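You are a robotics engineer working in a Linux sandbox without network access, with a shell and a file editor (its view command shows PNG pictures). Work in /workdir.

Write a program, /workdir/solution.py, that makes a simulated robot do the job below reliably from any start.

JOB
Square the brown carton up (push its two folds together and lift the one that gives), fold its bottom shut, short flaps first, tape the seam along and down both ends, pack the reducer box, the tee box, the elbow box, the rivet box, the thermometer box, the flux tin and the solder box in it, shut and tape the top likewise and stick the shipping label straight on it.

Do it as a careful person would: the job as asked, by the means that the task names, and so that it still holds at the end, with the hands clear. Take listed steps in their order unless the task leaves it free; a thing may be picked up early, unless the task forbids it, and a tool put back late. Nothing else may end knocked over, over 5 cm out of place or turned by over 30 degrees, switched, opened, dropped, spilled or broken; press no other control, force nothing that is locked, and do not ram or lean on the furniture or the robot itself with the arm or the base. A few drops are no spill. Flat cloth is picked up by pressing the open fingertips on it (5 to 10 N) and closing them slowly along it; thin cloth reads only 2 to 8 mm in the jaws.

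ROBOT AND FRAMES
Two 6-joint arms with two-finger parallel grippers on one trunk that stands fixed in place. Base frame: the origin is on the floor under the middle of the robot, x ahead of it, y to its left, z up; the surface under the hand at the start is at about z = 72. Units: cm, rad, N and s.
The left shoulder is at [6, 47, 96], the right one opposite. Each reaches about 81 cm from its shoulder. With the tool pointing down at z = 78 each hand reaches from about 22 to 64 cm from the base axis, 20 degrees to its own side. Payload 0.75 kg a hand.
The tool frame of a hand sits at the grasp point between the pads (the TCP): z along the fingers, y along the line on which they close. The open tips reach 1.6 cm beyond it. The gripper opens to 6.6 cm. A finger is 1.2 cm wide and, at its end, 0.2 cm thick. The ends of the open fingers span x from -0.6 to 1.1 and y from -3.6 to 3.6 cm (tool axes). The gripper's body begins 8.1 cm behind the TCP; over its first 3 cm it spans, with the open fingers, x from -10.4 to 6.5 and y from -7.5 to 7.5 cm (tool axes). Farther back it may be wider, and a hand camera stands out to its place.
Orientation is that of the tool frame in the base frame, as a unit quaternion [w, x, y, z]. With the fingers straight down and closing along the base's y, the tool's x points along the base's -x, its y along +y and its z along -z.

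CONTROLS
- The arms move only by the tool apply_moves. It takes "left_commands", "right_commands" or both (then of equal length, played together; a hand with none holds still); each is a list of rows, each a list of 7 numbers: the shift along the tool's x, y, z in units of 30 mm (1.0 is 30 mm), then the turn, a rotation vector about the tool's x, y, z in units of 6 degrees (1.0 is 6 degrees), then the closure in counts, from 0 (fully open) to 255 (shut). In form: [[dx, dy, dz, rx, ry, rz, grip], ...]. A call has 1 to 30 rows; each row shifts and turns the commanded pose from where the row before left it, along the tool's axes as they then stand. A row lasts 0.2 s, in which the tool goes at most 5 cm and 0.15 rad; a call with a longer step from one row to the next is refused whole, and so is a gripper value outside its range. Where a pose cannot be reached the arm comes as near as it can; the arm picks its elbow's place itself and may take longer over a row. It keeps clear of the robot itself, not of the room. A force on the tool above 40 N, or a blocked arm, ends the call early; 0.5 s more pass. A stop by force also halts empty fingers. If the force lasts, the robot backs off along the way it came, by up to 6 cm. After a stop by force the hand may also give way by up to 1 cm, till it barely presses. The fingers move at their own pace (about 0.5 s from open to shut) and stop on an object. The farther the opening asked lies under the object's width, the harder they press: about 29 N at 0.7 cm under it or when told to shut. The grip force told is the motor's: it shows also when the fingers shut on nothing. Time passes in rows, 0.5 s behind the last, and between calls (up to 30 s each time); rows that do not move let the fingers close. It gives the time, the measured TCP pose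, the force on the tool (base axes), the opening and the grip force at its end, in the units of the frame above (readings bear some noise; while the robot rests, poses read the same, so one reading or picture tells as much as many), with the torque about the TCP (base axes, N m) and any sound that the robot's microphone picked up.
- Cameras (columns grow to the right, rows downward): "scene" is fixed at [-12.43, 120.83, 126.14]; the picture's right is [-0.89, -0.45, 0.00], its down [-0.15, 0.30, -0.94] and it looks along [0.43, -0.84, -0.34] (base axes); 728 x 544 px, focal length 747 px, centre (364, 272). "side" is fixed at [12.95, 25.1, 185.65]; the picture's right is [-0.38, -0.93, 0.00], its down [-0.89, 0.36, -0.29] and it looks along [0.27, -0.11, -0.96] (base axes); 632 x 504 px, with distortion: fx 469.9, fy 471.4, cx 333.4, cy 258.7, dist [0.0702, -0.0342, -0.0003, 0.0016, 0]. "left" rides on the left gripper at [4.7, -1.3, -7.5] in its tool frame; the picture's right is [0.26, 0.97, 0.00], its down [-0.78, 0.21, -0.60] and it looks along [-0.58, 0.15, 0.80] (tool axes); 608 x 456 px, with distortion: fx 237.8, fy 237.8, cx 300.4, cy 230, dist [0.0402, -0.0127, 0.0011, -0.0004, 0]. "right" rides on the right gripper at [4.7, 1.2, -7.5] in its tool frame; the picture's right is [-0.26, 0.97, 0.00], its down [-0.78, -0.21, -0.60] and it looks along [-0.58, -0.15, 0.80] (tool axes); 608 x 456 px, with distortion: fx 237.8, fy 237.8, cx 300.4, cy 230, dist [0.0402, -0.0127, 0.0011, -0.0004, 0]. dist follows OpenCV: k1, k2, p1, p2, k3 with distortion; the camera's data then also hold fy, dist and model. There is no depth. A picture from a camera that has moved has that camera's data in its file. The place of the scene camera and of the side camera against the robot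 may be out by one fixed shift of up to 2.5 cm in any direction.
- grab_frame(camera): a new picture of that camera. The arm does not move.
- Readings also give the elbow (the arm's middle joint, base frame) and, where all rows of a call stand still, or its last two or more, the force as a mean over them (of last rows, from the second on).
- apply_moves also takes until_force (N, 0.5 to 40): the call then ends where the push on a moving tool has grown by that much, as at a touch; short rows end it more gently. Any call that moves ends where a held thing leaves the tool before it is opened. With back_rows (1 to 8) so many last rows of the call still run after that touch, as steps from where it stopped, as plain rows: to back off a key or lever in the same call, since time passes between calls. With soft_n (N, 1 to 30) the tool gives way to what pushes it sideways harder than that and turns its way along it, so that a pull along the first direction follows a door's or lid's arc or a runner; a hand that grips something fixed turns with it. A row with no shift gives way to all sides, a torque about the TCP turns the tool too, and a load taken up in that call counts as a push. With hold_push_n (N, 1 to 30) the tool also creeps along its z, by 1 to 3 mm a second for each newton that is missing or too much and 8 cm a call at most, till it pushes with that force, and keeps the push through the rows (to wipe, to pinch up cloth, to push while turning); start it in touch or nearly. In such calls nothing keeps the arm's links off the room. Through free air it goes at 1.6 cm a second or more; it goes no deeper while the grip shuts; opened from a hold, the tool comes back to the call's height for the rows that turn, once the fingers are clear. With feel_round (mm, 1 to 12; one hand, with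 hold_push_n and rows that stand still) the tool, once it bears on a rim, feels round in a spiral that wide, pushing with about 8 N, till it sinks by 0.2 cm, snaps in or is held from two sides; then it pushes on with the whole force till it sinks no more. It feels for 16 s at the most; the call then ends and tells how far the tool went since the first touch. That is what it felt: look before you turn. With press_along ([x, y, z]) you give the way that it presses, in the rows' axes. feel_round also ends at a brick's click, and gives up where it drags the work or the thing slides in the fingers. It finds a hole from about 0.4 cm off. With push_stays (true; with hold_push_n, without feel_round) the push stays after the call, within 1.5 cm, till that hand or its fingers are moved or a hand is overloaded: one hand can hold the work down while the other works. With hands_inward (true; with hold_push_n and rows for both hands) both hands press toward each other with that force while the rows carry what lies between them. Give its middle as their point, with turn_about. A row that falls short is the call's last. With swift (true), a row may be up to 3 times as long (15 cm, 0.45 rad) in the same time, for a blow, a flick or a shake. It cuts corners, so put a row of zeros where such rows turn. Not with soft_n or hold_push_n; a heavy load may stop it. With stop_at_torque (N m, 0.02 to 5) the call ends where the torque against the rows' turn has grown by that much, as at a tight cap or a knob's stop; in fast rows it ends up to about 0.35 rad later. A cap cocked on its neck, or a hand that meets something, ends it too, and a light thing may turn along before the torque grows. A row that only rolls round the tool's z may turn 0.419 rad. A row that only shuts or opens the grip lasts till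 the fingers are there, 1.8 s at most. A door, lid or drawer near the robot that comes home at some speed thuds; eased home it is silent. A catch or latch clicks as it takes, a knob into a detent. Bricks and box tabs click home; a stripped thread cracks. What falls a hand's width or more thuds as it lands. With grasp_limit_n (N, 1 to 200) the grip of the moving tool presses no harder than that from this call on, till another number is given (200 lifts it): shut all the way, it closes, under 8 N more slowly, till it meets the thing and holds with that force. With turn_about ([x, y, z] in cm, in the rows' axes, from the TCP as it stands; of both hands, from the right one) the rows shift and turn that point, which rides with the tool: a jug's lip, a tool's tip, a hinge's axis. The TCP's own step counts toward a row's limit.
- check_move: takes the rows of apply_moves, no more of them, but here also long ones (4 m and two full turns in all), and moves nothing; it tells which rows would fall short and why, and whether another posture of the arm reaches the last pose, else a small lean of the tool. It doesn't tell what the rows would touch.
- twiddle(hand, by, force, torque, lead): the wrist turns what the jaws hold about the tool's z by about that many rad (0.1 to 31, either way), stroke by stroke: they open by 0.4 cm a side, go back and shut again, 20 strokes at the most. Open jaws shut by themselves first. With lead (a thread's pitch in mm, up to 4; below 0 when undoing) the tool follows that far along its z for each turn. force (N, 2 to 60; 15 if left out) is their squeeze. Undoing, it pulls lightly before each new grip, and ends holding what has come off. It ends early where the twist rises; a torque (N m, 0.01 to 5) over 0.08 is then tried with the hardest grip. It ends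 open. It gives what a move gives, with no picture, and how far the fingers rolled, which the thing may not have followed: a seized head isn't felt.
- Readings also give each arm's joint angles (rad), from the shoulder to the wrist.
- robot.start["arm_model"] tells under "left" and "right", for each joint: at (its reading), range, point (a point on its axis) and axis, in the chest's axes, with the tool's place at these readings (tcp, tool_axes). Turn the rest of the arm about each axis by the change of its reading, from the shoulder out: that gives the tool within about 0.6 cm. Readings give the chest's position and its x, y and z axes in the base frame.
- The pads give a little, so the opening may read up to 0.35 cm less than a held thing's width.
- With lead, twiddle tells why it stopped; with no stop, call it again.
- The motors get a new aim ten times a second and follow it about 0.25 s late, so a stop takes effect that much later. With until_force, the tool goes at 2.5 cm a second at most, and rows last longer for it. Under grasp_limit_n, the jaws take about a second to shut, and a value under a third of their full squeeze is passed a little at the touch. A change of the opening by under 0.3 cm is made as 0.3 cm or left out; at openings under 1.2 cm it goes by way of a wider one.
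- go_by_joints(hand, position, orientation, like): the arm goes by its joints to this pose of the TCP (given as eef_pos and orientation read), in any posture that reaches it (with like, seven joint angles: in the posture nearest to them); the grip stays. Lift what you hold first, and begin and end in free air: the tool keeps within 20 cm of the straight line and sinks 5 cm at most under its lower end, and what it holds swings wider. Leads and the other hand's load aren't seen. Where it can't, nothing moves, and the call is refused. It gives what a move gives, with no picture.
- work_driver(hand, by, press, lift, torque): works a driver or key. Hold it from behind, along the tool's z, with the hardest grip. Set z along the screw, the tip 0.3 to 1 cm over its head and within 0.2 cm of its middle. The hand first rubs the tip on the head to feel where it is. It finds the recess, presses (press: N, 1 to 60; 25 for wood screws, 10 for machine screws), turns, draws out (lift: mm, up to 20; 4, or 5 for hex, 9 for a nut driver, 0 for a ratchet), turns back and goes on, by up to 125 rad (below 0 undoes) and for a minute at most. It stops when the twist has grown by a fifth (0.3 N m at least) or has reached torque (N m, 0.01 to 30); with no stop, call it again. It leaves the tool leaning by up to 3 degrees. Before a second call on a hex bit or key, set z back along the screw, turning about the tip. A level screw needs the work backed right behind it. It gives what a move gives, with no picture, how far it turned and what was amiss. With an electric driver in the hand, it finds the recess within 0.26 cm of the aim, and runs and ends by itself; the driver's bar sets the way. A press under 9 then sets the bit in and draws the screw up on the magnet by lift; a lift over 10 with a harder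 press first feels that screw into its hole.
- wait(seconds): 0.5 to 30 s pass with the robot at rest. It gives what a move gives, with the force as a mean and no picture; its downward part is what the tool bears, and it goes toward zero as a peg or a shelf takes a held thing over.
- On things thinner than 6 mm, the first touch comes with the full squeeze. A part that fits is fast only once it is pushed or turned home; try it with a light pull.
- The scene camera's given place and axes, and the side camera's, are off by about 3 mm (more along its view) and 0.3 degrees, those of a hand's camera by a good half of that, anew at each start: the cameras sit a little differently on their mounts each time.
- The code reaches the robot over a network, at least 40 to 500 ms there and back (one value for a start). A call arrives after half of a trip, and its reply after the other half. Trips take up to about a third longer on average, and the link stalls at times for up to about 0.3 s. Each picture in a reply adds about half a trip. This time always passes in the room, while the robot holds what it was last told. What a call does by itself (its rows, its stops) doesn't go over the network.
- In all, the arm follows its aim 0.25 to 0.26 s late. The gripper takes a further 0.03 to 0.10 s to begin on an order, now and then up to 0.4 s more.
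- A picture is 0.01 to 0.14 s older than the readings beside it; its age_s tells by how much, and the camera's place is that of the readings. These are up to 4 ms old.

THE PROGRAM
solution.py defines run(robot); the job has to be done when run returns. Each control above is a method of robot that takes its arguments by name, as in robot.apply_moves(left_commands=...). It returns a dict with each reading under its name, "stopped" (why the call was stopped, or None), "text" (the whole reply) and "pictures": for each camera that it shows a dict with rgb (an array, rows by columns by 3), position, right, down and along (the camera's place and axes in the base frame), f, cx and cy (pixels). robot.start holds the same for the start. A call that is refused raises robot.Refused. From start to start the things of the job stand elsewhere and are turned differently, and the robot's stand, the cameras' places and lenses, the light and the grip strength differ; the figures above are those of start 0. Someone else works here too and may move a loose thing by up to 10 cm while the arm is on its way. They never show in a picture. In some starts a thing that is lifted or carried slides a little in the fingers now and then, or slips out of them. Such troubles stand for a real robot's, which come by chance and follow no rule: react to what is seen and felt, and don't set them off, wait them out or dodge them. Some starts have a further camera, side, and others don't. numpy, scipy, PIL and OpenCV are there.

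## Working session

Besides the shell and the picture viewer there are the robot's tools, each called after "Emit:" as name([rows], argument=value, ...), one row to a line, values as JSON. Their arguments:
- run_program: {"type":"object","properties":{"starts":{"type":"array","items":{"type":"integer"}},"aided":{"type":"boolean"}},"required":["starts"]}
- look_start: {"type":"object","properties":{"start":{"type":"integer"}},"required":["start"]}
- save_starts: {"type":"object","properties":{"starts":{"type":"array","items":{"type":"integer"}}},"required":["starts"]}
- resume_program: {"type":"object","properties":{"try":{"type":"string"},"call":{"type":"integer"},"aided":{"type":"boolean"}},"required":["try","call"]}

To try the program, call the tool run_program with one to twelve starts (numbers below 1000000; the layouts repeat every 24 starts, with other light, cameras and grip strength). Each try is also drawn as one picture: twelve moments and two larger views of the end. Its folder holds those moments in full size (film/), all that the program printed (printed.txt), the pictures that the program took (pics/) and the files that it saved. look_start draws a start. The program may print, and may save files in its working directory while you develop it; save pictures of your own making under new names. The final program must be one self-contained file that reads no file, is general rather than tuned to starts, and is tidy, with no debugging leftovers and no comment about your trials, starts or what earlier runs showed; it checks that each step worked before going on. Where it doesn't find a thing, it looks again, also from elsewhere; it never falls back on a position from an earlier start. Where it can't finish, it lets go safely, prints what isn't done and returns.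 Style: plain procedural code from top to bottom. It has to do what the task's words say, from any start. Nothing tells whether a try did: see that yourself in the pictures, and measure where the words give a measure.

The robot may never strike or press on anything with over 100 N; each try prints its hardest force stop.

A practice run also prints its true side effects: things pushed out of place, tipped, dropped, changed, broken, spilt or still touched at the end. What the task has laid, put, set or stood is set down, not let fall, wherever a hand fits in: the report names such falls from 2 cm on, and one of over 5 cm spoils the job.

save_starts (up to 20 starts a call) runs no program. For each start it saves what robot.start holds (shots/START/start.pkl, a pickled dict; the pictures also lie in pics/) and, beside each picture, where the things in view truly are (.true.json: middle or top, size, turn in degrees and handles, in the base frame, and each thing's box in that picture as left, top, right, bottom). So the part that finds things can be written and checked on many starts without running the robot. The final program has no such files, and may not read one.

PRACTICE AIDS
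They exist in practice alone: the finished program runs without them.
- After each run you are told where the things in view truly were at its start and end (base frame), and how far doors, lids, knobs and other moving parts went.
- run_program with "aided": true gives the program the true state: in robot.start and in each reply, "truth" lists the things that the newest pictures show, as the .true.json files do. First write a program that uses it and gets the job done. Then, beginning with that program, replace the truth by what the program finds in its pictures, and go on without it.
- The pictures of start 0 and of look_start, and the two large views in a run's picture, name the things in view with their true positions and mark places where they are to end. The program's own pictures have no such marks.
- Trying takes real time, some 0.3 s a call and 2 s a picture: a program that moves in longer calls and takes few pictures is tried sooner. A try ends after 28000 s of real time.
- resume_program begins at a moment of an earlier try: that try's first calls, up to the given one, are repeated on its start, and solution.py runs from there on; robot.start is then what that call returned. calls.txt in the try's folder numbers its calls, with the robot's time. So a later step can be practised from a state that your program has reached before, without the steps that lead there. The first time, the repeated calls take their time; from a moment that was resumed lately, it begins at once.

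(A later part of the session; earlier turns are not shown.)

```bash
cd /workdir/dev/src; cat 40* 55*; cat ../devtools.py
```

```text
# ---------------------------------------------------------------- pictures

def view_from(camera, picture, reply):
    """A picture with its camera's pose and the images that the searches work on."""
    view = SimpleNamespace(camera=camera, picture=picture, R=np.column_stack(
        [picture["right"], picture["down"], picture["along"]]), t=np.array(picture["position"], float))
    view.told = view.R, view.t
    if camera in HANDS:
        view.q = joints_in(reply, camera)
        p, R = tool_pose(camera, view.q)
        view.told = R.T @ view.R, R.T @ (view.t - p)
    view.R, view.t = camera_pose(view, S.errors[camera])
    red, green, blue = cv2.split(np.log(cv2.GaussianBlur(picture["rgb"].astype(np.float32), (0, 0), 1.0) + 4))
    view.light, view.warmth = (red + green + blue) / 3, red - blue
    view.green = green - 0.6 * red - 0.4 * blue
    dark = (picture["rgb"].max(2) < 55).astype(np.uint8)
    view.dark = cv2.dilate(dark, np.ones((5, 5), np.uint8)) > 0
    return view


def look(camera):
    return view_from(camera, S.robot.grab_frame(camera=camera)["pictures"][camera], S.reply)


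def camera_pose(view, error, play=0):
    """Where a camera truly is, given its turn and shift on its mount and, for a hand, the tool's error."""
    R, t = view.told[0] @ rotation(error[:3]), view.told[1] + error[3:6]
    if view.camera not in HANDS:
        return R, t
    p, tool = tool_pose(view.camera, view.q + joint_offsets(view.camera, error) + play)
    return tool @ R, p + tool @ t


def project(view, points, pose=None):
    """Pixels of points; those outside the lens's field land far outside the picture."""
    R, t = pose or (view.R, view.t)
    local = (points - t) @ R
    depth = np.maximum(local[..., 2], 1e-3)
    x, y = local[..., 0] / depth, local[..., 1] / depth
    c = view.picture
    k1, k2, p1, p2, k3 = c.get("dist", np.zeros(5))
    r2 = np.minimum(x * x + y * y, 3.0)
    gain = 1 + r2 * (k1 + r2 * (k2 + r2 * k3))
    u = x * gain + 2 * p1 * x * y + p2 * (r2 + 2 * x * x)
    v = y * gain + 2 * p2 * x * y + p1 * (r2 + 2 * y * y)
    pixels = np.stack([c["f"] * u + c["cx"], c.get("fy", c["f"]) * v + c["cy"]], -1)
    return np.where(local[..., 2:] > 1, np.clip(pixels, -5000, 5000), -5000)


def sample(image, pixels):
    """The image's values at the pixels; NaN outside it."""
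    rows = pixels.reshape(-1, pixels.shape[-2], 2).astype(np.float32)
    values = [cv2.remap(image, part, None, cv2.INTER_LINEAR, borderValue=(np.nan,) * 4)
              for part in np.array_split(rows, len(rows) // 30000 + 1)]
    return np.concatenate(values).reshape(pixels.shape[:-1] + image.shape[2:])


def across(view, points, tangents, pose=None):
    """Pixels of points on edges, and unit vectors across these edges in the picture."""
    pixels = project(view, points, pose)
    along = project(view, points + 0.1 * tangents, pose) - pixels
    normals = np.stack([-along[..., 1], along[..., 0]], -1)
    return pixels, normals / (np.linalg.norm(normals, axis=-1, keepdims=True) + 1e-9)


def line(a, b, spacing=1.0):
    """Rows along an edge, short of its ends: point, tangent, and the side on which card lies if that is known."""
    a, b = np.asarray(a, float), np.asarray(b, float)
    count = max(2, int(round(norm(b - a) / spacing)))
    return np.array([np.r_[a + (b - a) * (i + 0.5) / count, unit(b - a), 0] for i in range(count)])


def edges_at(edges, pose):
    return placed(edges[:, :3], pose), edges[:, 3:6] @ turn(Z, pose[2]).T


def slopes(image):
    return [cv2.Sobel(image.astype(np.float32), -1, *order, scale=1 / 8) for order in ((1, 0), (0, 1))]


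def edge_image(view, blur):
    """Per pixel: the doubled direction across its edge, as long as that edge is clear, and the way into card."""
    doubled, strength = 0, 0
    for image in (view.light, 0.6 * view.warmth, 1.5 * view.green):
        dx, dy = slopes(image - cv2.GaussianBlur(image, (0, 0), 3))
        doubled, strength = doubled + np.dstack([dx * dx - dy * dy, 2 * dx * dy]), strength + dx * dx + dy * dy
    strongest = cv2.dilate(strength, np.ones((5, 5), np.uint8))
    edges = doubled / (strongest[..., None] + 0.02 ** 2) * np.hypot(1, 1.3 * blur)
    _, warmth, green = S.wood[view.camera]
    card = np.clip((view.green - green) / 0.04, 0, 1) * np.clip((view.warmth - warmth + 0.25) / 0.15, 0, 1)
    inward = np.dstack(slopes(card)) * 2.5 * np.hypot(1.5, blur)
    return cv2.GaussianBlur(np.dstack([edges, inward]).astype(np.float32), (0, 0), blur)


def block_faces(low, high):
    """The top and the sides of a block, each as a corner and two sides."""
    low, high = vec(*low), vec(*high)
    dx, dy, dz = np.diag(high - low)
    return [(high, -dx, -dy), (high, -dx, -dz), (high, -dy, -dz), (low, dx, dz), (low, dy, dz)]


def rims(faces, spacing=1.0):
    sides = [(a, a + step) for o, u, v in faces for a, step in ((o, u), (o, v), (o + u, v), (o + v, u))]
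    return np.unique(np.vstack([line(a, b, spacing) for a, b in sides]).round(2), axis=0)


def ring(middle, radius, spacing=0.7):
    corners = [vec(*middle) + radius * heading(a) for a in np.linspace(0, 360, int(np.pi * radius / spacing) + 1)]
    return np.vstack([line(a, b, spacing) for a, b in zip(corners, corners[1:])])


def hidden(points, faces, eye, margin):
    """Whether the eye's ray to each point meets a face at least the margin before it."""
    rays = points - eye
    met = np.zeros(len(points), bool)
    for o, u, v in faces:
        to_face = np.linalg.inv(np.column_stack([u, v, unit(np.cross(u, v))]))
        start, step = to_face @ (eye - o), rays @ to_face.T
        share = -start[2] / (step[:, 2] + 1e-9)
        inside = (np.abs(start[:2] + share[:, None] * step[:, :2] - 0.5) < 0.51).all(1)
        met |= inside & (share > 0) & ((1 - share) * np.linalg.norm(rays, axis=1) > margin)
    return met


def in_sight(edges, faces, eye):
    return edges[~hidden(edges[:, :3], faces, eye, 0.7)]


def card_edges(edges, faces, eye):
    """The edges in sight of a thing of card, with the side on which it lies for those that outline it."""
    edges = in_sight(edges, faces, eye)
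    side = np.cross(edges[:, :3] - eye, edges[:, 3:6])
    side *= 0.6 / (np.linalg.norm(side, axis=1, keepdims=True) + 1e-9)
    edges[:, 6] = np.subtract(*[1.0 * hidden(edges[:, :3] + way * side, faces, eye, -99) for way in (1, -1)])
    return edges


def search(views, parts_for, pose, reach, swing, step):
    """Tries poses round the given one for the best fit of a thing's edges to the pictures.

    parts_for(eye) lists the thing's parts as seen from there, each as a list of the shapes it may take.
    Returns the pose, the number of each part's shape, and the share of the edges that was seen.
    """
    shifts = grid(span(reach, step), span(reach, step), [0])
    sights = []
    for view in views:
        parts = parts_for((view.t - vec(pose[0], pose[1], 0)) @ turn(Z, pose[2]))
        shapes = [shape for part in parts for shape in part]
        edges = np.vstack(shapes)
        points, tangents = edges_at(edges, pose)
        rays = (points - view.t) / np.linalg.norm(points - view.t, axis=1, keepdims=True)
        broadside = np.linalg.norm(np.cross(rays, tangents), axis=1, keepdims=True)
        owner = broadside * np.repeat(np.eye(len(shapes)), [len(shape) for shape in shapes], 0)
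        blur = 0.5 + 0.4 * step * view.picture["f"] / norm(view.t - vec(pose[0], pose[1], TABLE))
        sights.append((view, edges, owner, edge_image(view, blur)))
    cuts = np.cumsum([len(part) for part in parts])[:-1]
    best = (-np.inf,)
    for yaw in pose[2] + span(swing, 4 * step):
        score, count = 0, 0
        for view, edges, owner, image in sights:
            points, tangents = edges_at(edges, (pose[0], pose[1], yaw))
            nx, ny = across(view, points, tangents)[1].T
            seen = sample(image, project(view, points + shifts[:, None]))
            edge = np.maximum(seen[..., 0] * (nx * nx - ny * ny) + seen[..., 1] * 2 * nx * ny, 0)
            outline = np.clip((seen[..., 2] * nx + seen[..., 3] * ny) * edges[:, 6], -0.2, 1)
            score = score + np.nan_to_num(edge + outline - 0.15) @ owner
            count = count + np.isfinite(edge[len(edge) // 2]) @ owner
        scores = np.split(score, cuts, 1)
        total = sum(part.max(1) for part in scores)
        i = total.argmax()
        if total[i] > best[0]:
            chosen = [int(part[i].argmax()) for part in scores]
            share = 0.15 + total[i] / max(1, sum(part[k] for part, k in zip(np.split(count, cuts), chosen)))
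            best = (total[i], vec(pose[0] + shifts[i, 0], pose[1] + shifts[i, 1], yaw), chosen, float(share))
    return best[1:]


def locate(views, edges_for, pose, reach=1.5, swing=6):
    """The pose of a rigid thing near the given one, and the share of its edges that was seen."""
    pose = search(views, lambda eye: [[edges_for(eye)]], pose, reach, swing, 0.3)[0]
    pose, _, share = search(views, lambda eye: [[edges_for(eye)]], pose, 0.4, min(swing, 2), 0.1)
    return pose, share


# ---------------------------------------------------------------- finding the things

# The carton is 24 x 17 inside. Its pose is that of its middle, with the azimuth of its seam toward the left end.
HALF_LENGTH, HALF_WIDTH, HALF_HEIGHT, FLAP, CARD = 12.0, 8.5, 5.05, 8.5, 0.35
Stance = namedtuple("Stance", "tilt skirt height")  # turn about the seam, length below the walls, the middle's z
LYING = Stance(-90, FLAP, TABLE + HALF_WIDTH + CARD)
BOTTOM_UP = Stance(0, FLAP, TABLE + FLAP + HALF_HEIGHT)
HALF_TURNED = Stance(-90, CARD, TABLE + HALF_WIDTH + CARD)
UPRIGHT = Stance(0, CARD, TABLE + CARD + HALF_HEIGHT)
FLAP_SIDES = ((X, HALF_LENGTH, HALF_WIDTH, CARD), (-X, HALF_LENGTH, HALF_WIDTH, CARD),
              (-Y, HALF_WIDTH, HALF_LENGTH, 0), (Y, HALF_WIDTH, HALF_LENGTH, 0))  # left, right, back, front


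def carton_faces(stance, angles):
    """The four walls, then the four upper flaps folded in by these angles."""
    walls, flaps = [], []
    for (out, far, half, lower), angle in zip(FLAP_SIDES, angles):
        along = np.cross(Z, out)
        walls.append((out * (far + CARD) - along * (half + 0.2) + (HALF_HEIGHT - lower) * Z,
                      2 * (half + 0.2) * along, (lower - 2 * HALF_HEIGHT - stance.skirt) * Z))
        hinge = out * far + (HALF_HEIGHT - lower) * Z + 0.25 * (out * cos(angle) + Z * sin(angle))
        flaps.append((hinge - along * (half - 0.1), 2 * (half - 0.1) * along, FLAP * (Z * cos(angle) - out * sin(angle))))
    tilt = turn(X, stance.tilt)
    return [(tilt @ o + stance.height * Z, tilt @ u, tilt @ v) for o, u, v in walls + flaps]


def carton_parts(stance, angles, choices, eye):
    """The edges in sight of the walls, and of each flap at each of the angles that it may have."""
    faces = carton_faces(stance, angles)
    walls = [edge for o, u, v in faces[:4] for edge in (line(o, o + v), line(o + v, o + u + v))]
    parts = [[card_edges(np.vstack(walls), faces, eye)]]
    for i, choice in enumerate(choices):
        parts.append([])
        for angle in choice:
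            o, u, v = carton_faces(stance, [angle] * 4)[4 + i]
            edges = [line(o, o + v), line(o + u, o + u + v), line(o + v, o + u + v)]
            hinge = [line(faces[i][0], faces[i][0] + faces[i][1])]
            broad = abs(unit(np.cross(u, v)) @ unit(o + u / 2 - eye)) > 0.15
            covered = i < 2 and min(angles[2:]) > 80
            edges = hinge if covered else edges + hinge * int(angle > 22 and broad)
            parts[-1].append(card_edges(np.vstack(edges), faces[:4 + i] + faces[5 + i:] + [(o, u, v)], eye))
    return parts


def fit_carton(views, stance, pose, flaps, reach=3.0):
    """The carton's pose, its flaps' angles and the share of its edges seen.

    Each flap is given by its angle, or by the least and the greatest that it may have.
    """
    choices = [np.arange(f[0], f[1] + 1, 4.0) if np.ndim(f) else [f] for f in flaps]
    angles = [np.mean(f) for f in flaps]
    for reach, swing, step in ((reach, 3 * reach, 0.5), (1, 3, 0.25), (0.3, 1.2, 0.1)):
        pose, chosen, share = search(views, lambda eye: carton_parts(stance, angles, choices, eye), pose, reach, swing, step)
        angles = [choice[k] for choice, k in zip(choices, chosen[1:])]
        if step < 0.5:
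            choices = [a + span(4, 2) if len(choice) > 1 else choice for a, choice in zip(angles, choices)]
    return pose, angles, share


# Colours as light, warmth and green, measured from those of the table.
COLOURS = [("blue", -0.15, -0.9, 0.09), ("green", -0.15, -0.42, 0.26), ("yellow", -0.08, 0.45, 0.25),
           ("red", -0.05, 0.15, -0.2), ("red", -0.45, 0.55, -0.45), ("white", 0.28, -0.4, 0.03),
           ("orange", -0.15, 0.55, 0.02), ("black", -0.5, -0.42, 0.02), ("black", -1.1, -0.45, 0.02),
           ("board", -0.25, -0.44, 0.08), ("board", -0.5, -0.42, 0.1), ("brown", 0, 0, 0.02), ("brown", -0.45, 0.1, 0.02)]
ITEMS = {"reducer box": ("blue", 7.2, 4.6, 4.0), "tee box": ("green", 7.0, 4.4, 3.2),
         "elbow box": ("yellow", 6.6, 4.2, 2.8), "rivet box": ("red", 5.2, 3.6, 2.6),
         "thermometer box": ("white", 7.4, 4.4, 3.0), "flux tin": ("orange", 4.4, 4.4, 2.8),
         "solder box": ("black", 4.8, 4.4, 3.6)}


def coloured(view, colour):
    """1 where the picture has this colour."""
    image = np.dstack([view.light, view.warmth, view.green]) - S.wood[view.camera].astype(np.float32)
    gaps = [(((image - np.float32(known[1:])) * np.float32([1, 1, 3])) ** 2).sum(2) for known in COLOURS]
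    return np.float32([known[0] == colour for known in COLOURS])[np.argmin(gaps, 0)]


def near(place, reach):
    return np.linalg.norm(MAP[..., :2] - place[:2], axis=-1) < reach


def item_edges(name, eye):
    _, length, width, height = ITEMS[name]
    if name == "flux tin":
        return ring((0, 0, BOARD + height), width / 2, 0.3)
    faces = block_faces((-length / 2, -width / 2, BOARD), (length / 2, width / 2, BOARD + height))
    return in_sight(rims(faces, 0.4), faces, eye)


def find_item(name, views, place, reach):
    """The pose of an item within reach of a place, or None."""
    colour, length, width, height = ITEMS[name]
    likeness = from_above(views, lambda view: coloured(view, colour), BOARD + height - 0.4)
    pose, score = find_rectangle(likeness, (length, width), range(0, 180, 6), near(place, reach), 1.2)
    if score < 0.25:
        return None
    swing = 50 if length - width < 1 else 12
    pose, share = locate(views, lambda eye: item_edges(name, eye), pose, 1.2, swing * (name != "flux tin"))
    note("   found", name, pose, round(score, 2), round(share, 2))  #D
    return pose if share > 0.3 else None


# The gun's own axes run along its handle to the roller, toward its roll, and along the roller.
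ROLLER, ROLL, HANDLE = vec(14.2, -5.1, 0), vec(3.8, 0.9, 0), vec(-9.15, -1.8, 0)
GUN_LIES = BOARD + 2.9


def gun_edges(eye):
    handle = [line(vec(-15, side, GUN_LIES + 1.5), vec(-4, side, GUN_LIES + 1.5), 0.5) for side in (-2.9, -0.7)]
    return np.vstack([ring(ROLL + (GUN_LIES + 2.6) * Z, radius, 0.5) for radius in (5.35, 3.3)] + handle)


def find_gun(views, place, reach):
    """The pose of the tape gun lying on its side within reach of a place, or None."""
    red = from_above(views, lambda view: coloured(view, "red"), GUN_LIES + 1)
    pose, score = find_rectangle(red, (12, 2.6), range(-60, 75, 4), near(place[:2] + HANDLE[:2], reach), 1.2)
    if score < 0.4:
        return None
    pose[:2] = placed(-HANDLE, pose)[:2]
    pose, share = locate(views, gun_edges, pose, 2.1, 8)
    note("   found gun", pose, round(score, 2), round(share, 2))  #D
    return pose if share > 0.3 else None


LABEL_SIZE, LABEL_LIES = vec(11.4, 7.6), BOARD + 7.5


def find_label(views, place, reach, height):
    """The pose of the label at this height within reach of a place, or None."""
    white = from_above(views, lambda view: coloured(view, "white"), height)
    pose, score = find_rectangle(white, LABEL_SIZE, place[2] + span(48, 4), near(place, reach), 1.0)
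    if score < 0.3:
        return None
    edges = rims(block_faces((*-LABEL_SIZE / 2, height - 1), (*LABEL_SIZE / 2, height))[:1], 0.5)
    pose, share = locate(views, lambda eye: edges, pose, 1.2, 6)
    note("   found label", pose, round(score, 2), round(share, 2))  #D
    return pose if share > 0.3 else None


# ---- development only
import pickle,glob,os,time,sys
np.set_printoptions(precision=1,suppress=True,linewidth=200,legacy='1.25')
DEV=SimpleNamespace(n=0,move=0,clock=0,T={},fresh=[],first=0,pic=0,t0=time.process_time(),dry=False)
def note(*a):
    with open('log.txt','a') as f: print(' '.join(' '.join(map(str,a)).replace('[ ','[').replace('. ',' ').replace('.]',']').split()).replace('[ ','['),file=f)
class Spy:
    def __init__(s,r): s.r=r; s.start=r.start; s.Refused=r.Refused; s.take(r.start)
    def take(s,g):
        if g.get('truth'):
            DEV.fresh=[t['name'].replace('brown carton ','') for t in g['truth']]; DEV.T.update(zip(DEV.fresh,g['truth']))
    def __getattr__(s,k):
        def f(**a):
            DEV.n+=1; g=getattr(s.r,k)(**a); s.take(g)
            if 'clock' in g: DEV.move,DEV.clock=DEV.n,g['clock']
            if k=='grab_frame' and not DEV.dry:
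                c=a['camera']; DEV.pic+=1; os.makedirs('v',exist_ok=True); P=dict(g['pictures'][c]); cv2.imwrite(f'v/{DEV.n:03d}_{c}.png',P.pop('rgb')[...,::-1])
                pickle.dump(dict(pic=P,T={k:DEV.T[k] for k in DEV.fresh},S=state_of(),who=callers()),open(f'v/{DEV.n:03d}_{c}.pkl','wb'))
            return g
        return f
def state_of():
    d={k:v for k,v in vars(S).items() if k!='robot'}; d['reply']={k:v for k,v in S.reply.items() if k not in('pictures','truth','arm_model')}
    d['stance']=S.stance and tuple(S.stance); return d
def callers():
    f=sys._getframe(); out=[]
    while f: out.append((f.f_code.co_name,f.f_lineno)); f=f.f_back
    skip=('go_by_joints','callers','f','report','play','audit','move','travel','settle','set_fingers','flip_wrist','look','overview','peek','trace','run','<module>','<listcomp>')
    names=[n for n,l in out]; out=[o for o in out[:names.index('run') if 'run' in names else None] if o[0] not in skip]
    return f'{out[0][0]}:{out[0][1]}' if out else ''
def report(rows):
    s=f"[{DEV.n} {S.reply['clock']:.0f}] {callers()}"
    for h in rows:
        m,a=measured(h),aimed(h); s+=f" {h[0]} p{m.p} d{m.p-a.p} a{np.degrees(norm(rotvec_of(m.R@a.R.T))):.0f} F{np.round(S.reply[h+'_wrist_force'])} o{opening_of(h):.2f}"
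    if S.reply['stopped']: s+=' STOP '+S.reply['stopped'][11:110]
    for l in S.reply['text'].split('\n'):
        if 'out of reach' in l: s+=' SHORT '+l[:5]+l[57:170]
        if 'heard' in l: s+=' '+l
    note(s)
def audit(rows):
    if not S.things: return
    n=max(map(len,rows.values())); P={h:[Aim(*tool_pose(h,rows[h][min(i,len(rows[h])-1)].q)) if h in rows else aimed(h) for i in range(n)] for h in HANDS}
    for h,v in rows.items():
        pts=hand_points(h,v[-1].opening); o=HANDS[h=='left']; Q=np.array([r.q for r in v])-joint_offsets(h,S.errors[h]); m=np.minimum(Q-LOWEST,HIGHEST-Q)
        if m.min()<0.02: note(f'   LIMIT {callers()} {h} joint {m.min(0).argmin()+1} {m.min():.2f}')
        if np.abs(Q[:,4]).min()<0.1 and len(Q)>1: note(f'   SINGULAR {callers()} {h} {np.abs(Q[:,4]).min():.2f}')
        if Q[:,2].min()<0.3: note(f'   STRETCH {callers()} {h} {Q[:,2].min():.2f}')
        W=np.array([a.p-HAND_LENGTH*a.R[:,2] for a in P[h]]); w=gap_to_block(W,(-40,-65,0),(17,65,83))
        if w.min()<6: note(f'   BODY {callers()} {h}',W[w.argmin()],round(w.min(),1))
        G={k:room(pts,P[h],blocks_of([k])).min() for k in S.things if k!='carton'}; G['fixed']=room(pts,P[h],surroundings(S.things)[1:]).min()
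        G['hand']=min(room(pts,[a],hand_blocks(o,b))[0] for a,b in zip(P[h],P[o]))
        for k,g in G.items():
            if g<0.3: note(f'   CLEAR {callers()} {h} {k} {g:.1f}')
def true_carton():
    T,F=DEV.T,DEV.fresh
    if 'brown carton' not in T: return None
    c=T['brown carton']; C=vec(*c['centre']); ex=heading(c['yaw']); O=None
    if 'back wall' in F and 'brown carton' in F: O=(C+vec(*T['back wall']['centre']))/2
    elif 'left wall' in F and 'right wall' in F: O=(vec(*T['left wall']['centre'])+vec(*T['right wall']['centre']))/2
    elif 'left wall' in F: O=vec(*T['left wall']['centre'])+12.175*ex
    elif 'right wall' in F: O=vec(*T['right wall']['centre'])-12.175*ex
    return O,c['yaw']%180
def truth_line():
    return ' '.join(f"{k.replace(' flap','').replace('bottom','b').replace('top','t')}={DEV.T[k]['now']:.0f}" for k in sorted(DEV.fresh) if 'now' in DEV.T[k] and abs(DEV.T[k]['now'])>1.5 and k not in('back wall','right wall'))
def peek(*cams):
    for c in cams: S.robot.grab_frame(camera=c)
    if DEV.fresh: note(f'   [{DEV.n}] truth',true_carton(),truth_line())
def compare_carton(pose,angles,share):
    t=true_carton() if DEV.fresh else None
    note(f'   [{DEV.n}] SEEN {callers()}',pose,np.round(angles),f'{share:.2f} moved',pose-S.carton,*(('err',vec(*(pose-t[0])[:2],wrap(pose[2]-t[1],180)),'z',round(t[0][2],2),truth_line()) if t and t[0] is not None else ()))
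def compare_things():
    s=f'   [{DEV.n}] THINGS'
    for k,p in S.things.items():
        t=DEV.T.get({'carton':'brown carton','tape gun':'red tape gun','label feeder':'shipping label'}.get(k,k))
        if t and (k=='carton' or DEV.n<30):
            c=vec(*t['centre'])+8.5*heading(t['yaw'])*(k=='carton'); s+=f" {k.split()[0]}{vec(*(p-c)[:2],wrap(p[2]-t['yaw']-90*(k=='label feeder'),180))}"
    note(s,'missing',[k for k in ITEMS if k not in S.things])
def checkpoint(number,words):
    if number==0 and S.robot.start['clock']>0:
        r=S.robot.start
        for f in sorted(glob.glob('/workdir/runs/*/ck/*.pkl'),key=os.path.getmtime)[::-1]:
            if f.endswith(f"_{r['clock']:.1f}.pkl"):
                K=pickle.load(open(f,'rb'))
                if np.abs(np.subtract(K['S']['reply']['left_eef_pos'],r['left_eef_pos'])).max()<0.5:
                    vars(S).update(K['S']); S.stance=S.stance and Stance(*S.stance); DEV.first,DEV.n,DEV.T=K['number'],K['move'],K['T']; DEV.move,DEV.clock=DEV.n,r['clock']
                    DEV.first=[w for w,_ in STEPS].index(K['words']) if K['words']!='end' else K['number']; note('RESUMED',f); break
        else: raise SystemExit('no checkpoint')
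    if number<DEV.first: return False
    note(f'CHECKPOINT {number} {words} call {DEV.move} cpu {time.process_time()-DEV.t0:.0f}')
    if not DEV.dry:
        os.makedirs('ck',exist_ok=True); pickle.dump(dict(S=state_of(),number=number,words=words,move=DEV.move,T=DEV.T),open(f'ck/{number:02d}_{DEV.move}_{DEV.clock:.1f}.pkl','wb'))
    return number<STOP_AT
```

```bash
cd /workdir/dev; grep -n "^def \|^class " lib1.py | awk -F'[ (]' '{printf "%s%s ", $1,$2}'; echo; sed -n '/^def gunpose/,$p' lib1.py | cut -c1-260 | head -170
```

```text
4:defA 5:defq2R 6:defR2q 8:defrot 9:defrv 10:deflogR 11:defunit 12:defframe 19:defRz 20:defRy 21:deffk 27:defik 40:defq6 41:classS: 43:definit 49:defgcount 50:defupd 52:defmeas 53:defsync 54:deflead 57:defforce 58:defnote 60:defshow 69:defsolve 81:defplay 118:defgo 145:defsettle 152:defsnap 156:defstate 163:defhand 166:deftip 168:defkeep 171:defdump 173:defck 176:defresume 180:defjac 186:defgrid 187:defhandpts 192:defboxdist 195:defclear 199:defobstacles 207:defcart 210:defat 211:defedge 213:defbranches 237:defgunpose 241:definhand 244:defgunhand 246:defgstate 248:defboxpose 253:defwallhand 256:defplan 264:defagain 266:defboxpose 275:classBox: 286:defseen 289:defparts 292:defbclear 297:defhclear 300:defback 302:defhop 306:defcrease 311:defneed 313:defnow 314:defonflap 318:defshortflap 321:deffork 324:deftakeover 327:defpinch 328:defbackflap 331:deffrontflap 334:defanchor 338:defhinge 341:defsideanchor 344:deffrontflap 348:defgrip 350:defrollover 355:defbothflaps 356:defrollover 360:defholdgun 364:defroller 369:defwhere 371:defstanding 373:deftipover 394:defpackplan 413:defpackplan 432:definner 436:defgunpts 440:defhclear 444:defrollerat 446:deftrace 452:deftrueroller 
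def gunpose(p,az,beta):
    """gun frame (origin, axes u v n) with the roller axis at p, travelling toward azimuth az, handle raised by beta"""
    X=rot('z',az)@A(1,0,0); b=np.radians(beta); u=-X*np.cos(b)-Z*np.sin(b); v=-X*np.sin(b)+Z*np.cos(b)
    G=np.column_stack([u,v,np.cross(u,v)]); return np.array(p,float)-G@ROLLER,G
def inhand(tau=56):
    t=np.radians(tau); u=A(-np.cos(t),0,np.sin(t)); v=A(0,1,0); return np.column_stack([u,v,np.cross(u,v)])
GUNC=A(-4.65,1.6,5.0)
def gunhand(p,az,beta):
    o,G=gunpose(p,az,beta); R=G@inhand().T; return o-R@GUNC,R
def gstate():
    t=S.T['red tape gun']; p,R=meas('right'); note('   gun',{k:v for k,v in t.items() if k in('centre','yaw','tilt')},'in hand',(R.T@(A(*t['centre'])-p)).round(1),(R.T@(A(*t['handles'][0])-p)).round(1),[k for k in S.fresh if 'tape' in k])
def boxpose():
    """centre of the tube and its axes (long, toward the top, toward the back wall)"""
    c=S.T['brown carton']; C=A(*c['centre']); ex=rot('z',c['yaw'])@A(1,0,0); d=A(*S.T['inside']['centre' if 'centre' in S.T['inside'] else 'top'])-C
    d-=ex*(d@ex); n=rv(-ex*np.arctan2(4.4,8.6))@unit(d)
    return C+8.675*n,np.column_stack([ex,np.cross(n,ex),n])
def wallhand(inward,w,gam=50):
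    """tool whose fingertips' line lies in a wall; w: the way the fingers point within the wall"""
    g=np.radians(gam); return frame(np.sin(g)*inward+np.cos(g)*w,np.cross(inward,w))
def plan(**paths):
    """paths: hand -> poses; picks the wrist posture with most room and gives its first joint angles"""
    out={}
    for h,P in paths.items():
        b=branches(h,P); note('   plan',h,[round(x[0],2) for x in b])
        good=[x for x in b if x[0]>min(0.25,b[0][0]-1e-9)]
        out[h]=min(good,key=lambda x:np.abs(x[1][0]-S.q[h]).sum()+3*(x[1][0][4]*S.q[h][4]<0))[1][0]
    return out
def again(robot,start,n):
    init(robot,start); S.n=n; snap('side'); obstacles()
def boxpose():
    """centre of the tube and its axes (long, toward the top, toward the back wall)"""
    c=S.T['brown carton']; C=A(*c['centre']); ex=rot('z',c['yaw'])@A(1,0,0)
    if 'back wall' in S.fresh: O=(C+A(*S.T['back wall']['centre']))/2
    elif 'left wall' in S.fresh: O=A(*S.T['left wall']['centre'])+12.175*ex
    else: O=A(*S.T['right wall']['centre'])-12.175*ex
    d=O-C; n=unit(d-ex*(d@ex))
    return O,np.column_stack([ex,np.cross(n,ex),n])

class Box:
    """O: middle of the upper hinge plane; X along the seam toward the left hand's end; Y toward the back flap"""
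    def __init__(b,O,az): b.O=np.array(O,float); b.az=az; b.X=rot('z',az)@A(1,0,0); b.Y=np.cross(b.X,Z)
    def p(b,x,y,z): return b.O+x*b.X+y*b.Y+z*Z
    def pts(b,left=0,right=0,back=0,front=0):
        P=[]
        for s,a,half,off,U,V in((1,left,8.2,12,b.X,b.Y),(-1,right,8.2,12,b.X,b.Y),(1,back,11.7,8.5,b.Y,b.X),(-1,front,11.7,8.5,b.Y,b.X)):
            t=np.radians(a)
            for v in np.linspace(-half,half,25):
                P+=[b.O+s*U*(off+0.17-r*np.sin(t))+v*V+r*np.cos(t)*Z for r in (0,2,4,6,7,8,8.5)]+[b.O+s*U*(off+0.35)+v*V-d*Z for d in(2,4,6,8,10)]
        return np.array(P)
def seen():
    O,B=boxpose(); az=S.T['brown carton']['yaw']%180
    return Box(O+5.05*Z,az)
def parts(h):
    cy=1.2 if h=='right' else -1.3
    return dict(rail=((-2.5,-7.5,-10.7),(2.5,7.5,-8.1)),cube=((4.2,cy-1.2,-9.4),(6.6,cy+1.2,-6.8)),link=((2.5,cy-1.2,-10.7),(5.5,cy+1.2,-8.5)),mount=((-10.8,-2.4,-13.8),(-2.5,2.4,-10.2)),body=((-2.8,-3,-22),(2.8,3,-10.5)))
def bclear(h,p,R,P):
    Q=(P-p)@R; out=[]
    for k,(lo,hi) in parts(h).items():
        d=np.maximum(A(*lo)-Q,Q-A(*hi)); out.append((round(float((np.linalg.norm(np.maximum(d,0),axis=1)+np.minimum(d.max(1),0)).min()),1),k))
    return min(out)
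def hclear(l,r):
    P=np.vstack([grid(*[np.linspace(a,b,5) for a,b in zip(lo,hi)]) for lo,hi in parts('right').values()]+[handpts('right',3)[:64]])@r[1].T+r[0]
    return bclear('left',l[0],l[1],P)
def back(w,d,up=0): return (w[0]-d*w[1][:,2]+up*Z,)+tuple(w[1:3])

def hop(h,q):
    qr=np.clip(q-S.off[h]-S.bias[h],LO+0.004,HI-0.004); p,R=fk(h,qr)
    S.r=S.robot.go_by_joints(hand=h,position=[float(v) for v in p],orientation=R2q(R),like=[float(v) for v in np.insert(qr,2,0)]); S.n+=1
    S.q[h]=q; S.cmd[h]=fk(h,q); S.sent[h]=(p,R); S.push[h]=np.zeros(6); show('hop',h)
def crease(a,r,m=27,rest=0):
    """force (N) that holds a flap at angle a at r cm from its hinge"""
    top=(rest+4.9)/0.573
    return m/r*np.clip((a-rest)/(top-rest),0,1)*np.interp(a,[90,120],[1,0.6])
DRY=False
def need(ok,msg):
    if not ok and not DRY: note('ABORT',msg); raise SystemExit
def now(k): return S.T[k]['now']
def onflap(b,U,off,a,r,d=0):
    """point on a flap's outer face (hinge at off along U) and the face's normal"""
    t=np.radians(a); N=U*np.cos(t)+Z*np.sin(t)
    return b.O+off*U+r*(Z*np.cos(t)-U*np.sin(t))+(0.35+d)*N,N
def shortflap(b,s,a,r=5.5,d=0,rest=0,y=0):
    p,N=onflap(b,s*b.X,12,a,r,d+0.15)
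    return at(p-0.35*Z+y*b.Y,hand(b.az+90+90*s,np.interp(a,[0,60,130],[32,22,10]))@rot('z',-90*(s>0)),255,-N*crease(a,r,27,rest)*(d<=0))
def fork(b,a,phi,w,r=5.5,d=0,y=3.4,rest=0):
    p,N=onflap(b,-b.X,12,a,r,d+0.15); T=rv(np.cross(b.Y,Z)*np.radians(phi))
    return at(p-0.35*Z+(8.5-y)*b.Y+T@b.Y*w/2,T@hand(b.az,15),gcount(w),-N*crease(a,r,27,rest)*(d<=0))
def takeover(b,a,r=7,d=0):
    p,N=onflap(b,b.Y,8.5,a,r,d+0.35)
    return at(p+6.5*b.X,hand(b.az+180,25)@rot('z',-90),255,-N*crease(a,r,38)*(d<=0))
def pinch(b,z,w,f=0): return at(b.p(-7,-8.67,z),hand(b.az,20),gcount(w),-f*Z)
def backflap(b,a,r,d=0,f=0):
    p,N=onflap(b,b.Y,8.5,a,r,d)
    return edge(p+7.5*b.X-3.4*(rot('z',35)@b.X),hand(b.az+125,35),0,-N*(f+crease(a,r,38,46))*(d<=0))
def frontflap(b,a,r=6.7,d=0,f=0):
    p,N=onflap(b,-b.Y,8.5,a,r,d)
    return edge(p-4*b.X,hand(b.az-80,np.interp(a,[0,90],[35,25])),255,-N*(f+crease(a,r,38))*(d<=0))
def anchor(b,z,d=0,f=0,w=6.6):
    R=hand(b.az+180,15)@rot('z',-90)
    return at(b.p(12.35+d-w/2*np.cos(np.radians(15)),-1.5,z-w/2*np.sin(np.radians(15))),R,gcount(w),-f*Z)

def hinge(b,a,r,w,y=0,f=0,lean=15,x=-7):
    T=rv(np.cross(b.Y,Z)*np.radians(a))
    return at(b.p(x,8.5,0)+T@((0.17-y)*b.Y+r*Z),T@hand(b.az,lean),gcount(w),-f*Z)
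def sideanchor(b,z,d=0,f=0,w=6.6,x=1):
    R=hand(b.az+90,15)@rot('z',-90)
    return at(b.p(x,8.85+d-w/2*np.cos(np.radians(15)),z-w/2*np.sin(np.radians(15))),R,gcount(w),-f*Z)
def frontflap(b,a,r=6.7,d=0,f=0,x=0):
    p,N=onflap(b,-b.Y,8.5,a,r,d)
    return edge(p+x*b.X,hand(b.az-90,np.interp(a,[0,90],[35,25])),255,-N*(f+crease(a,r,38))*(d<=0))
INH=inhand(0).T@rot('z',180)
def grip(o,G,g=255,f=(0,0,0)): return (o+G@GRIPAT,G@INH,g,f)
RIM=np.array([ROLLER+A(1.15*np.cos(t),1.15*np.sin(t),n) for t in np.linspace(0,2*np.pi,16) for n in(-2.9,2.7)])
def rollover(o0,G0,s,beta=40,turn=-15,up=0):
    yaw=np.degrees(np.arctan2(G0[1,0],G0[0,0])); G1=gunpose(Z,yaw+180+turn,beta)[1]
    G=G0@rv(s*logR(G0.T@G1)); c=ROLLER+A(0,0,-2.9); o=o0+G0@c-G@c
    o[2]=o0[2]-2.9-(RIM@G.T)[:,2].min()+up
    return o,G
def bothflaps(b,z,w,f=0,x=7.5,a=35,t=35): return edge(b.p(x,0,z),hand(b.az+90+a,t)if a else hand(b.az+180,t),gcount(w),-f*Z)
def rollover(o0,G0,s,beta=40,turn=-30,up=0):
    G=rot('z',turn*max(0,s-0.12)/0.88)@G0@rot('y',beta*max(0,s-0.12)/0.88)@rot('x',90*s); c=ROLLER+A(0,0,-2.9); o=o0+G0@c-G@c
    o[2]=o0[2]-2.9-(RIM@G.T)[:,2].min()+up
    return o,G
def holdgun():
    if DRY: S.gc=A(5.7,-1.9,-0.5); S.gR=INH.T@rot('y',6); return
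    snap('right'); t=S.T['red tape gun']; p,R=meas('right'); c=R.T@(A(*t['centre'])-p); d=R.T@(A(*t['centre'])-A(*t['handles'][0]))
    u=unit(d*A(1,0,1)); v=A(0,-1,0); S.gc=c; S.gR=np.column_stack([u,v,np.cross(u,v)]); note('   gun in hand',c.round(1),d.round(1),'roller',(c+S.gR@ROLLER).round(1))
def roller(b,x,z,beta,f=(0,0),y=0):
    o,G=gunpose(b.p(x,y,z),b.az,beta); R=G@S.gR.T; p=o-R@S.gc
    F=f[0]*b.X+f[1]*Z
    T=np.cross(b.p(x,y,z)-p,F)
    return (p,R,255,np.r_[F+4*Z,(T+0.6*R[:,2]*(T@R[:,2])+np.cross(o+G@A(1,0,0)-p,4*Z))/100])
def where(b):
    t=S.T['red tape gun']; c=A(*t['centre']); p,R=meas('right'); r=c+R@S.gR@ROLLER-b.O; note('   roller at',A(r@b.X,r@b.Y,r[2]).round(1),[k for k in S.fresh if 'tape' in k])
def standing(B,shut=True):
    return 72-(grid([-12.35,12.35],[-5.75 if shut else -13.55,13.55],[-8.85,8.85])@B.T)[:,2].min()
def tipover(O,B,xy,yaw,c=0,F=10,shut=True):
    """squeezes the end walls and turns the carton a quarter turn away from the robot"""
    k=np.round(B.T@Z); up=k; away=np.cross(up,A(1,0,0)); w=unit(away-up); g=gcount(3)
    RL=wallhand(A(1,0,0),w); RR=wallhand(A(-1,0,0),w)
    def L(O,B,out=0,f=0): return edge(O+B@A(-12.35-out,c,0),B@RL,g,f*B[:,0])
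    def R_(O,B,out=0,f=0): return edge(O+B@A(12.35+out,c,0),B@RR,g,-f*B[:,0])
    B1=rot('z',yaw)@np.array([A(1,0,0),away,up]); mid=A(*(O[:2]+xy)/2,O[2]+1.2)
    path=[(O+1.2*Z,B),(mid,B1)]
    for th in range(15,91,15):
        Bt=B1@rot('x',-th); s=th/90; path.append((A(*(mid[:2]*(1-s)+s*A(*xy)),standing(Bt,shut)+1.2),Bt))
    path.append((A(*xy,standing(Bt,shut)-0.1),Bt))
    q=plan(left=[L(O+8*Z,B,3),L(O,B)]+[L(*p) for p in path],right=[R_(O+8*Z,B,3),R_(O,B)]+[R_(*p) for p in path])
    go('above',joint=q,free=True,left=L(O+8*Z,B,3),right=R_(O+8*Z,B,3))
    go('low',free=True,left=L(O,B,2),right=R_(O,B,2))
    go('in',step=0.7,left=[L(O,B,0.5),L(O,B,0,F)],right=[R_(O,B,0.5),R_(O,B,0,F)])
    for i,j in ((0,5),(5,9)):
        go('carry',step=2,ang=0.1,left=[L(*p,0,F) for p in path[i:j]],right=[R_(*p,0,F) for p in path[i:j]]); snap('scene'); state()
    O,B=path[-1]
    go('out',step=1,left=L(O,B,2.5),right=R_(O,B,2.5)); go('up',left=L(O+9*Z,B,4),right=R_(O+9*Z,B,4)); snap('side'); state()
    return O,B
SLOTS={'reducer box':(-8.1,1),'tee box':(8.2,-1),'elbow box':(8.4,1),'rivet box':(-9.1,-1),'thermometer box':(0.3,1),'flux tin':(-3.6,-1),'solder box':(1.6,-1)}
def packplan(b,c,yaw,size,x,side):
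    l,w,h=size; best=None; floor=b.O[2]-9.75; phi=np.radians(20)
    T=rv(np.cross(b.Y,Z)*phi*side)
    for m in(1,-1):
        th=np.interp(m*x,[-9,-4,0,4,9],[-25,-5,12,22,33])
        for turn in((0,90,180,270) if l<5 else (0,180)):
            Rp=hand(yaw+turn,np.clip(th,-22,27)); pp=c+(h/2-1.1)*Z-0.7*Rp[:,2]; inh=Rp.T@(c-pp)
            R=T@hand(b.az+90-90*m,th); cc=b.p(x,side*3.6,0); cc[2]=floor+h/2*np.cos(phi)+w/2*np.sin(phi); p=cc-R@inh
            g=gcount(min(6.6,w+2))
            down=[(p+dz*Z+dy*side*b.Y+dx*np.sign(x)*b.X*(abs(x)>6),R) for dz,dy,dx in((20.5,-1,-1.5),(15,-0.2,-1.2),(11.5,0.7,-1),(9,0.7,-1),(6.5,-0.4,-1),(4,-0.3,-0.8),(1,0,0),(0,0,0))]
            P=[(pp+9*Z,Rp),(pp,Rp),(pp+21*Z,Rp)]+down
            for mg,Q in branches('left',P):
                if Q is None: continue
```

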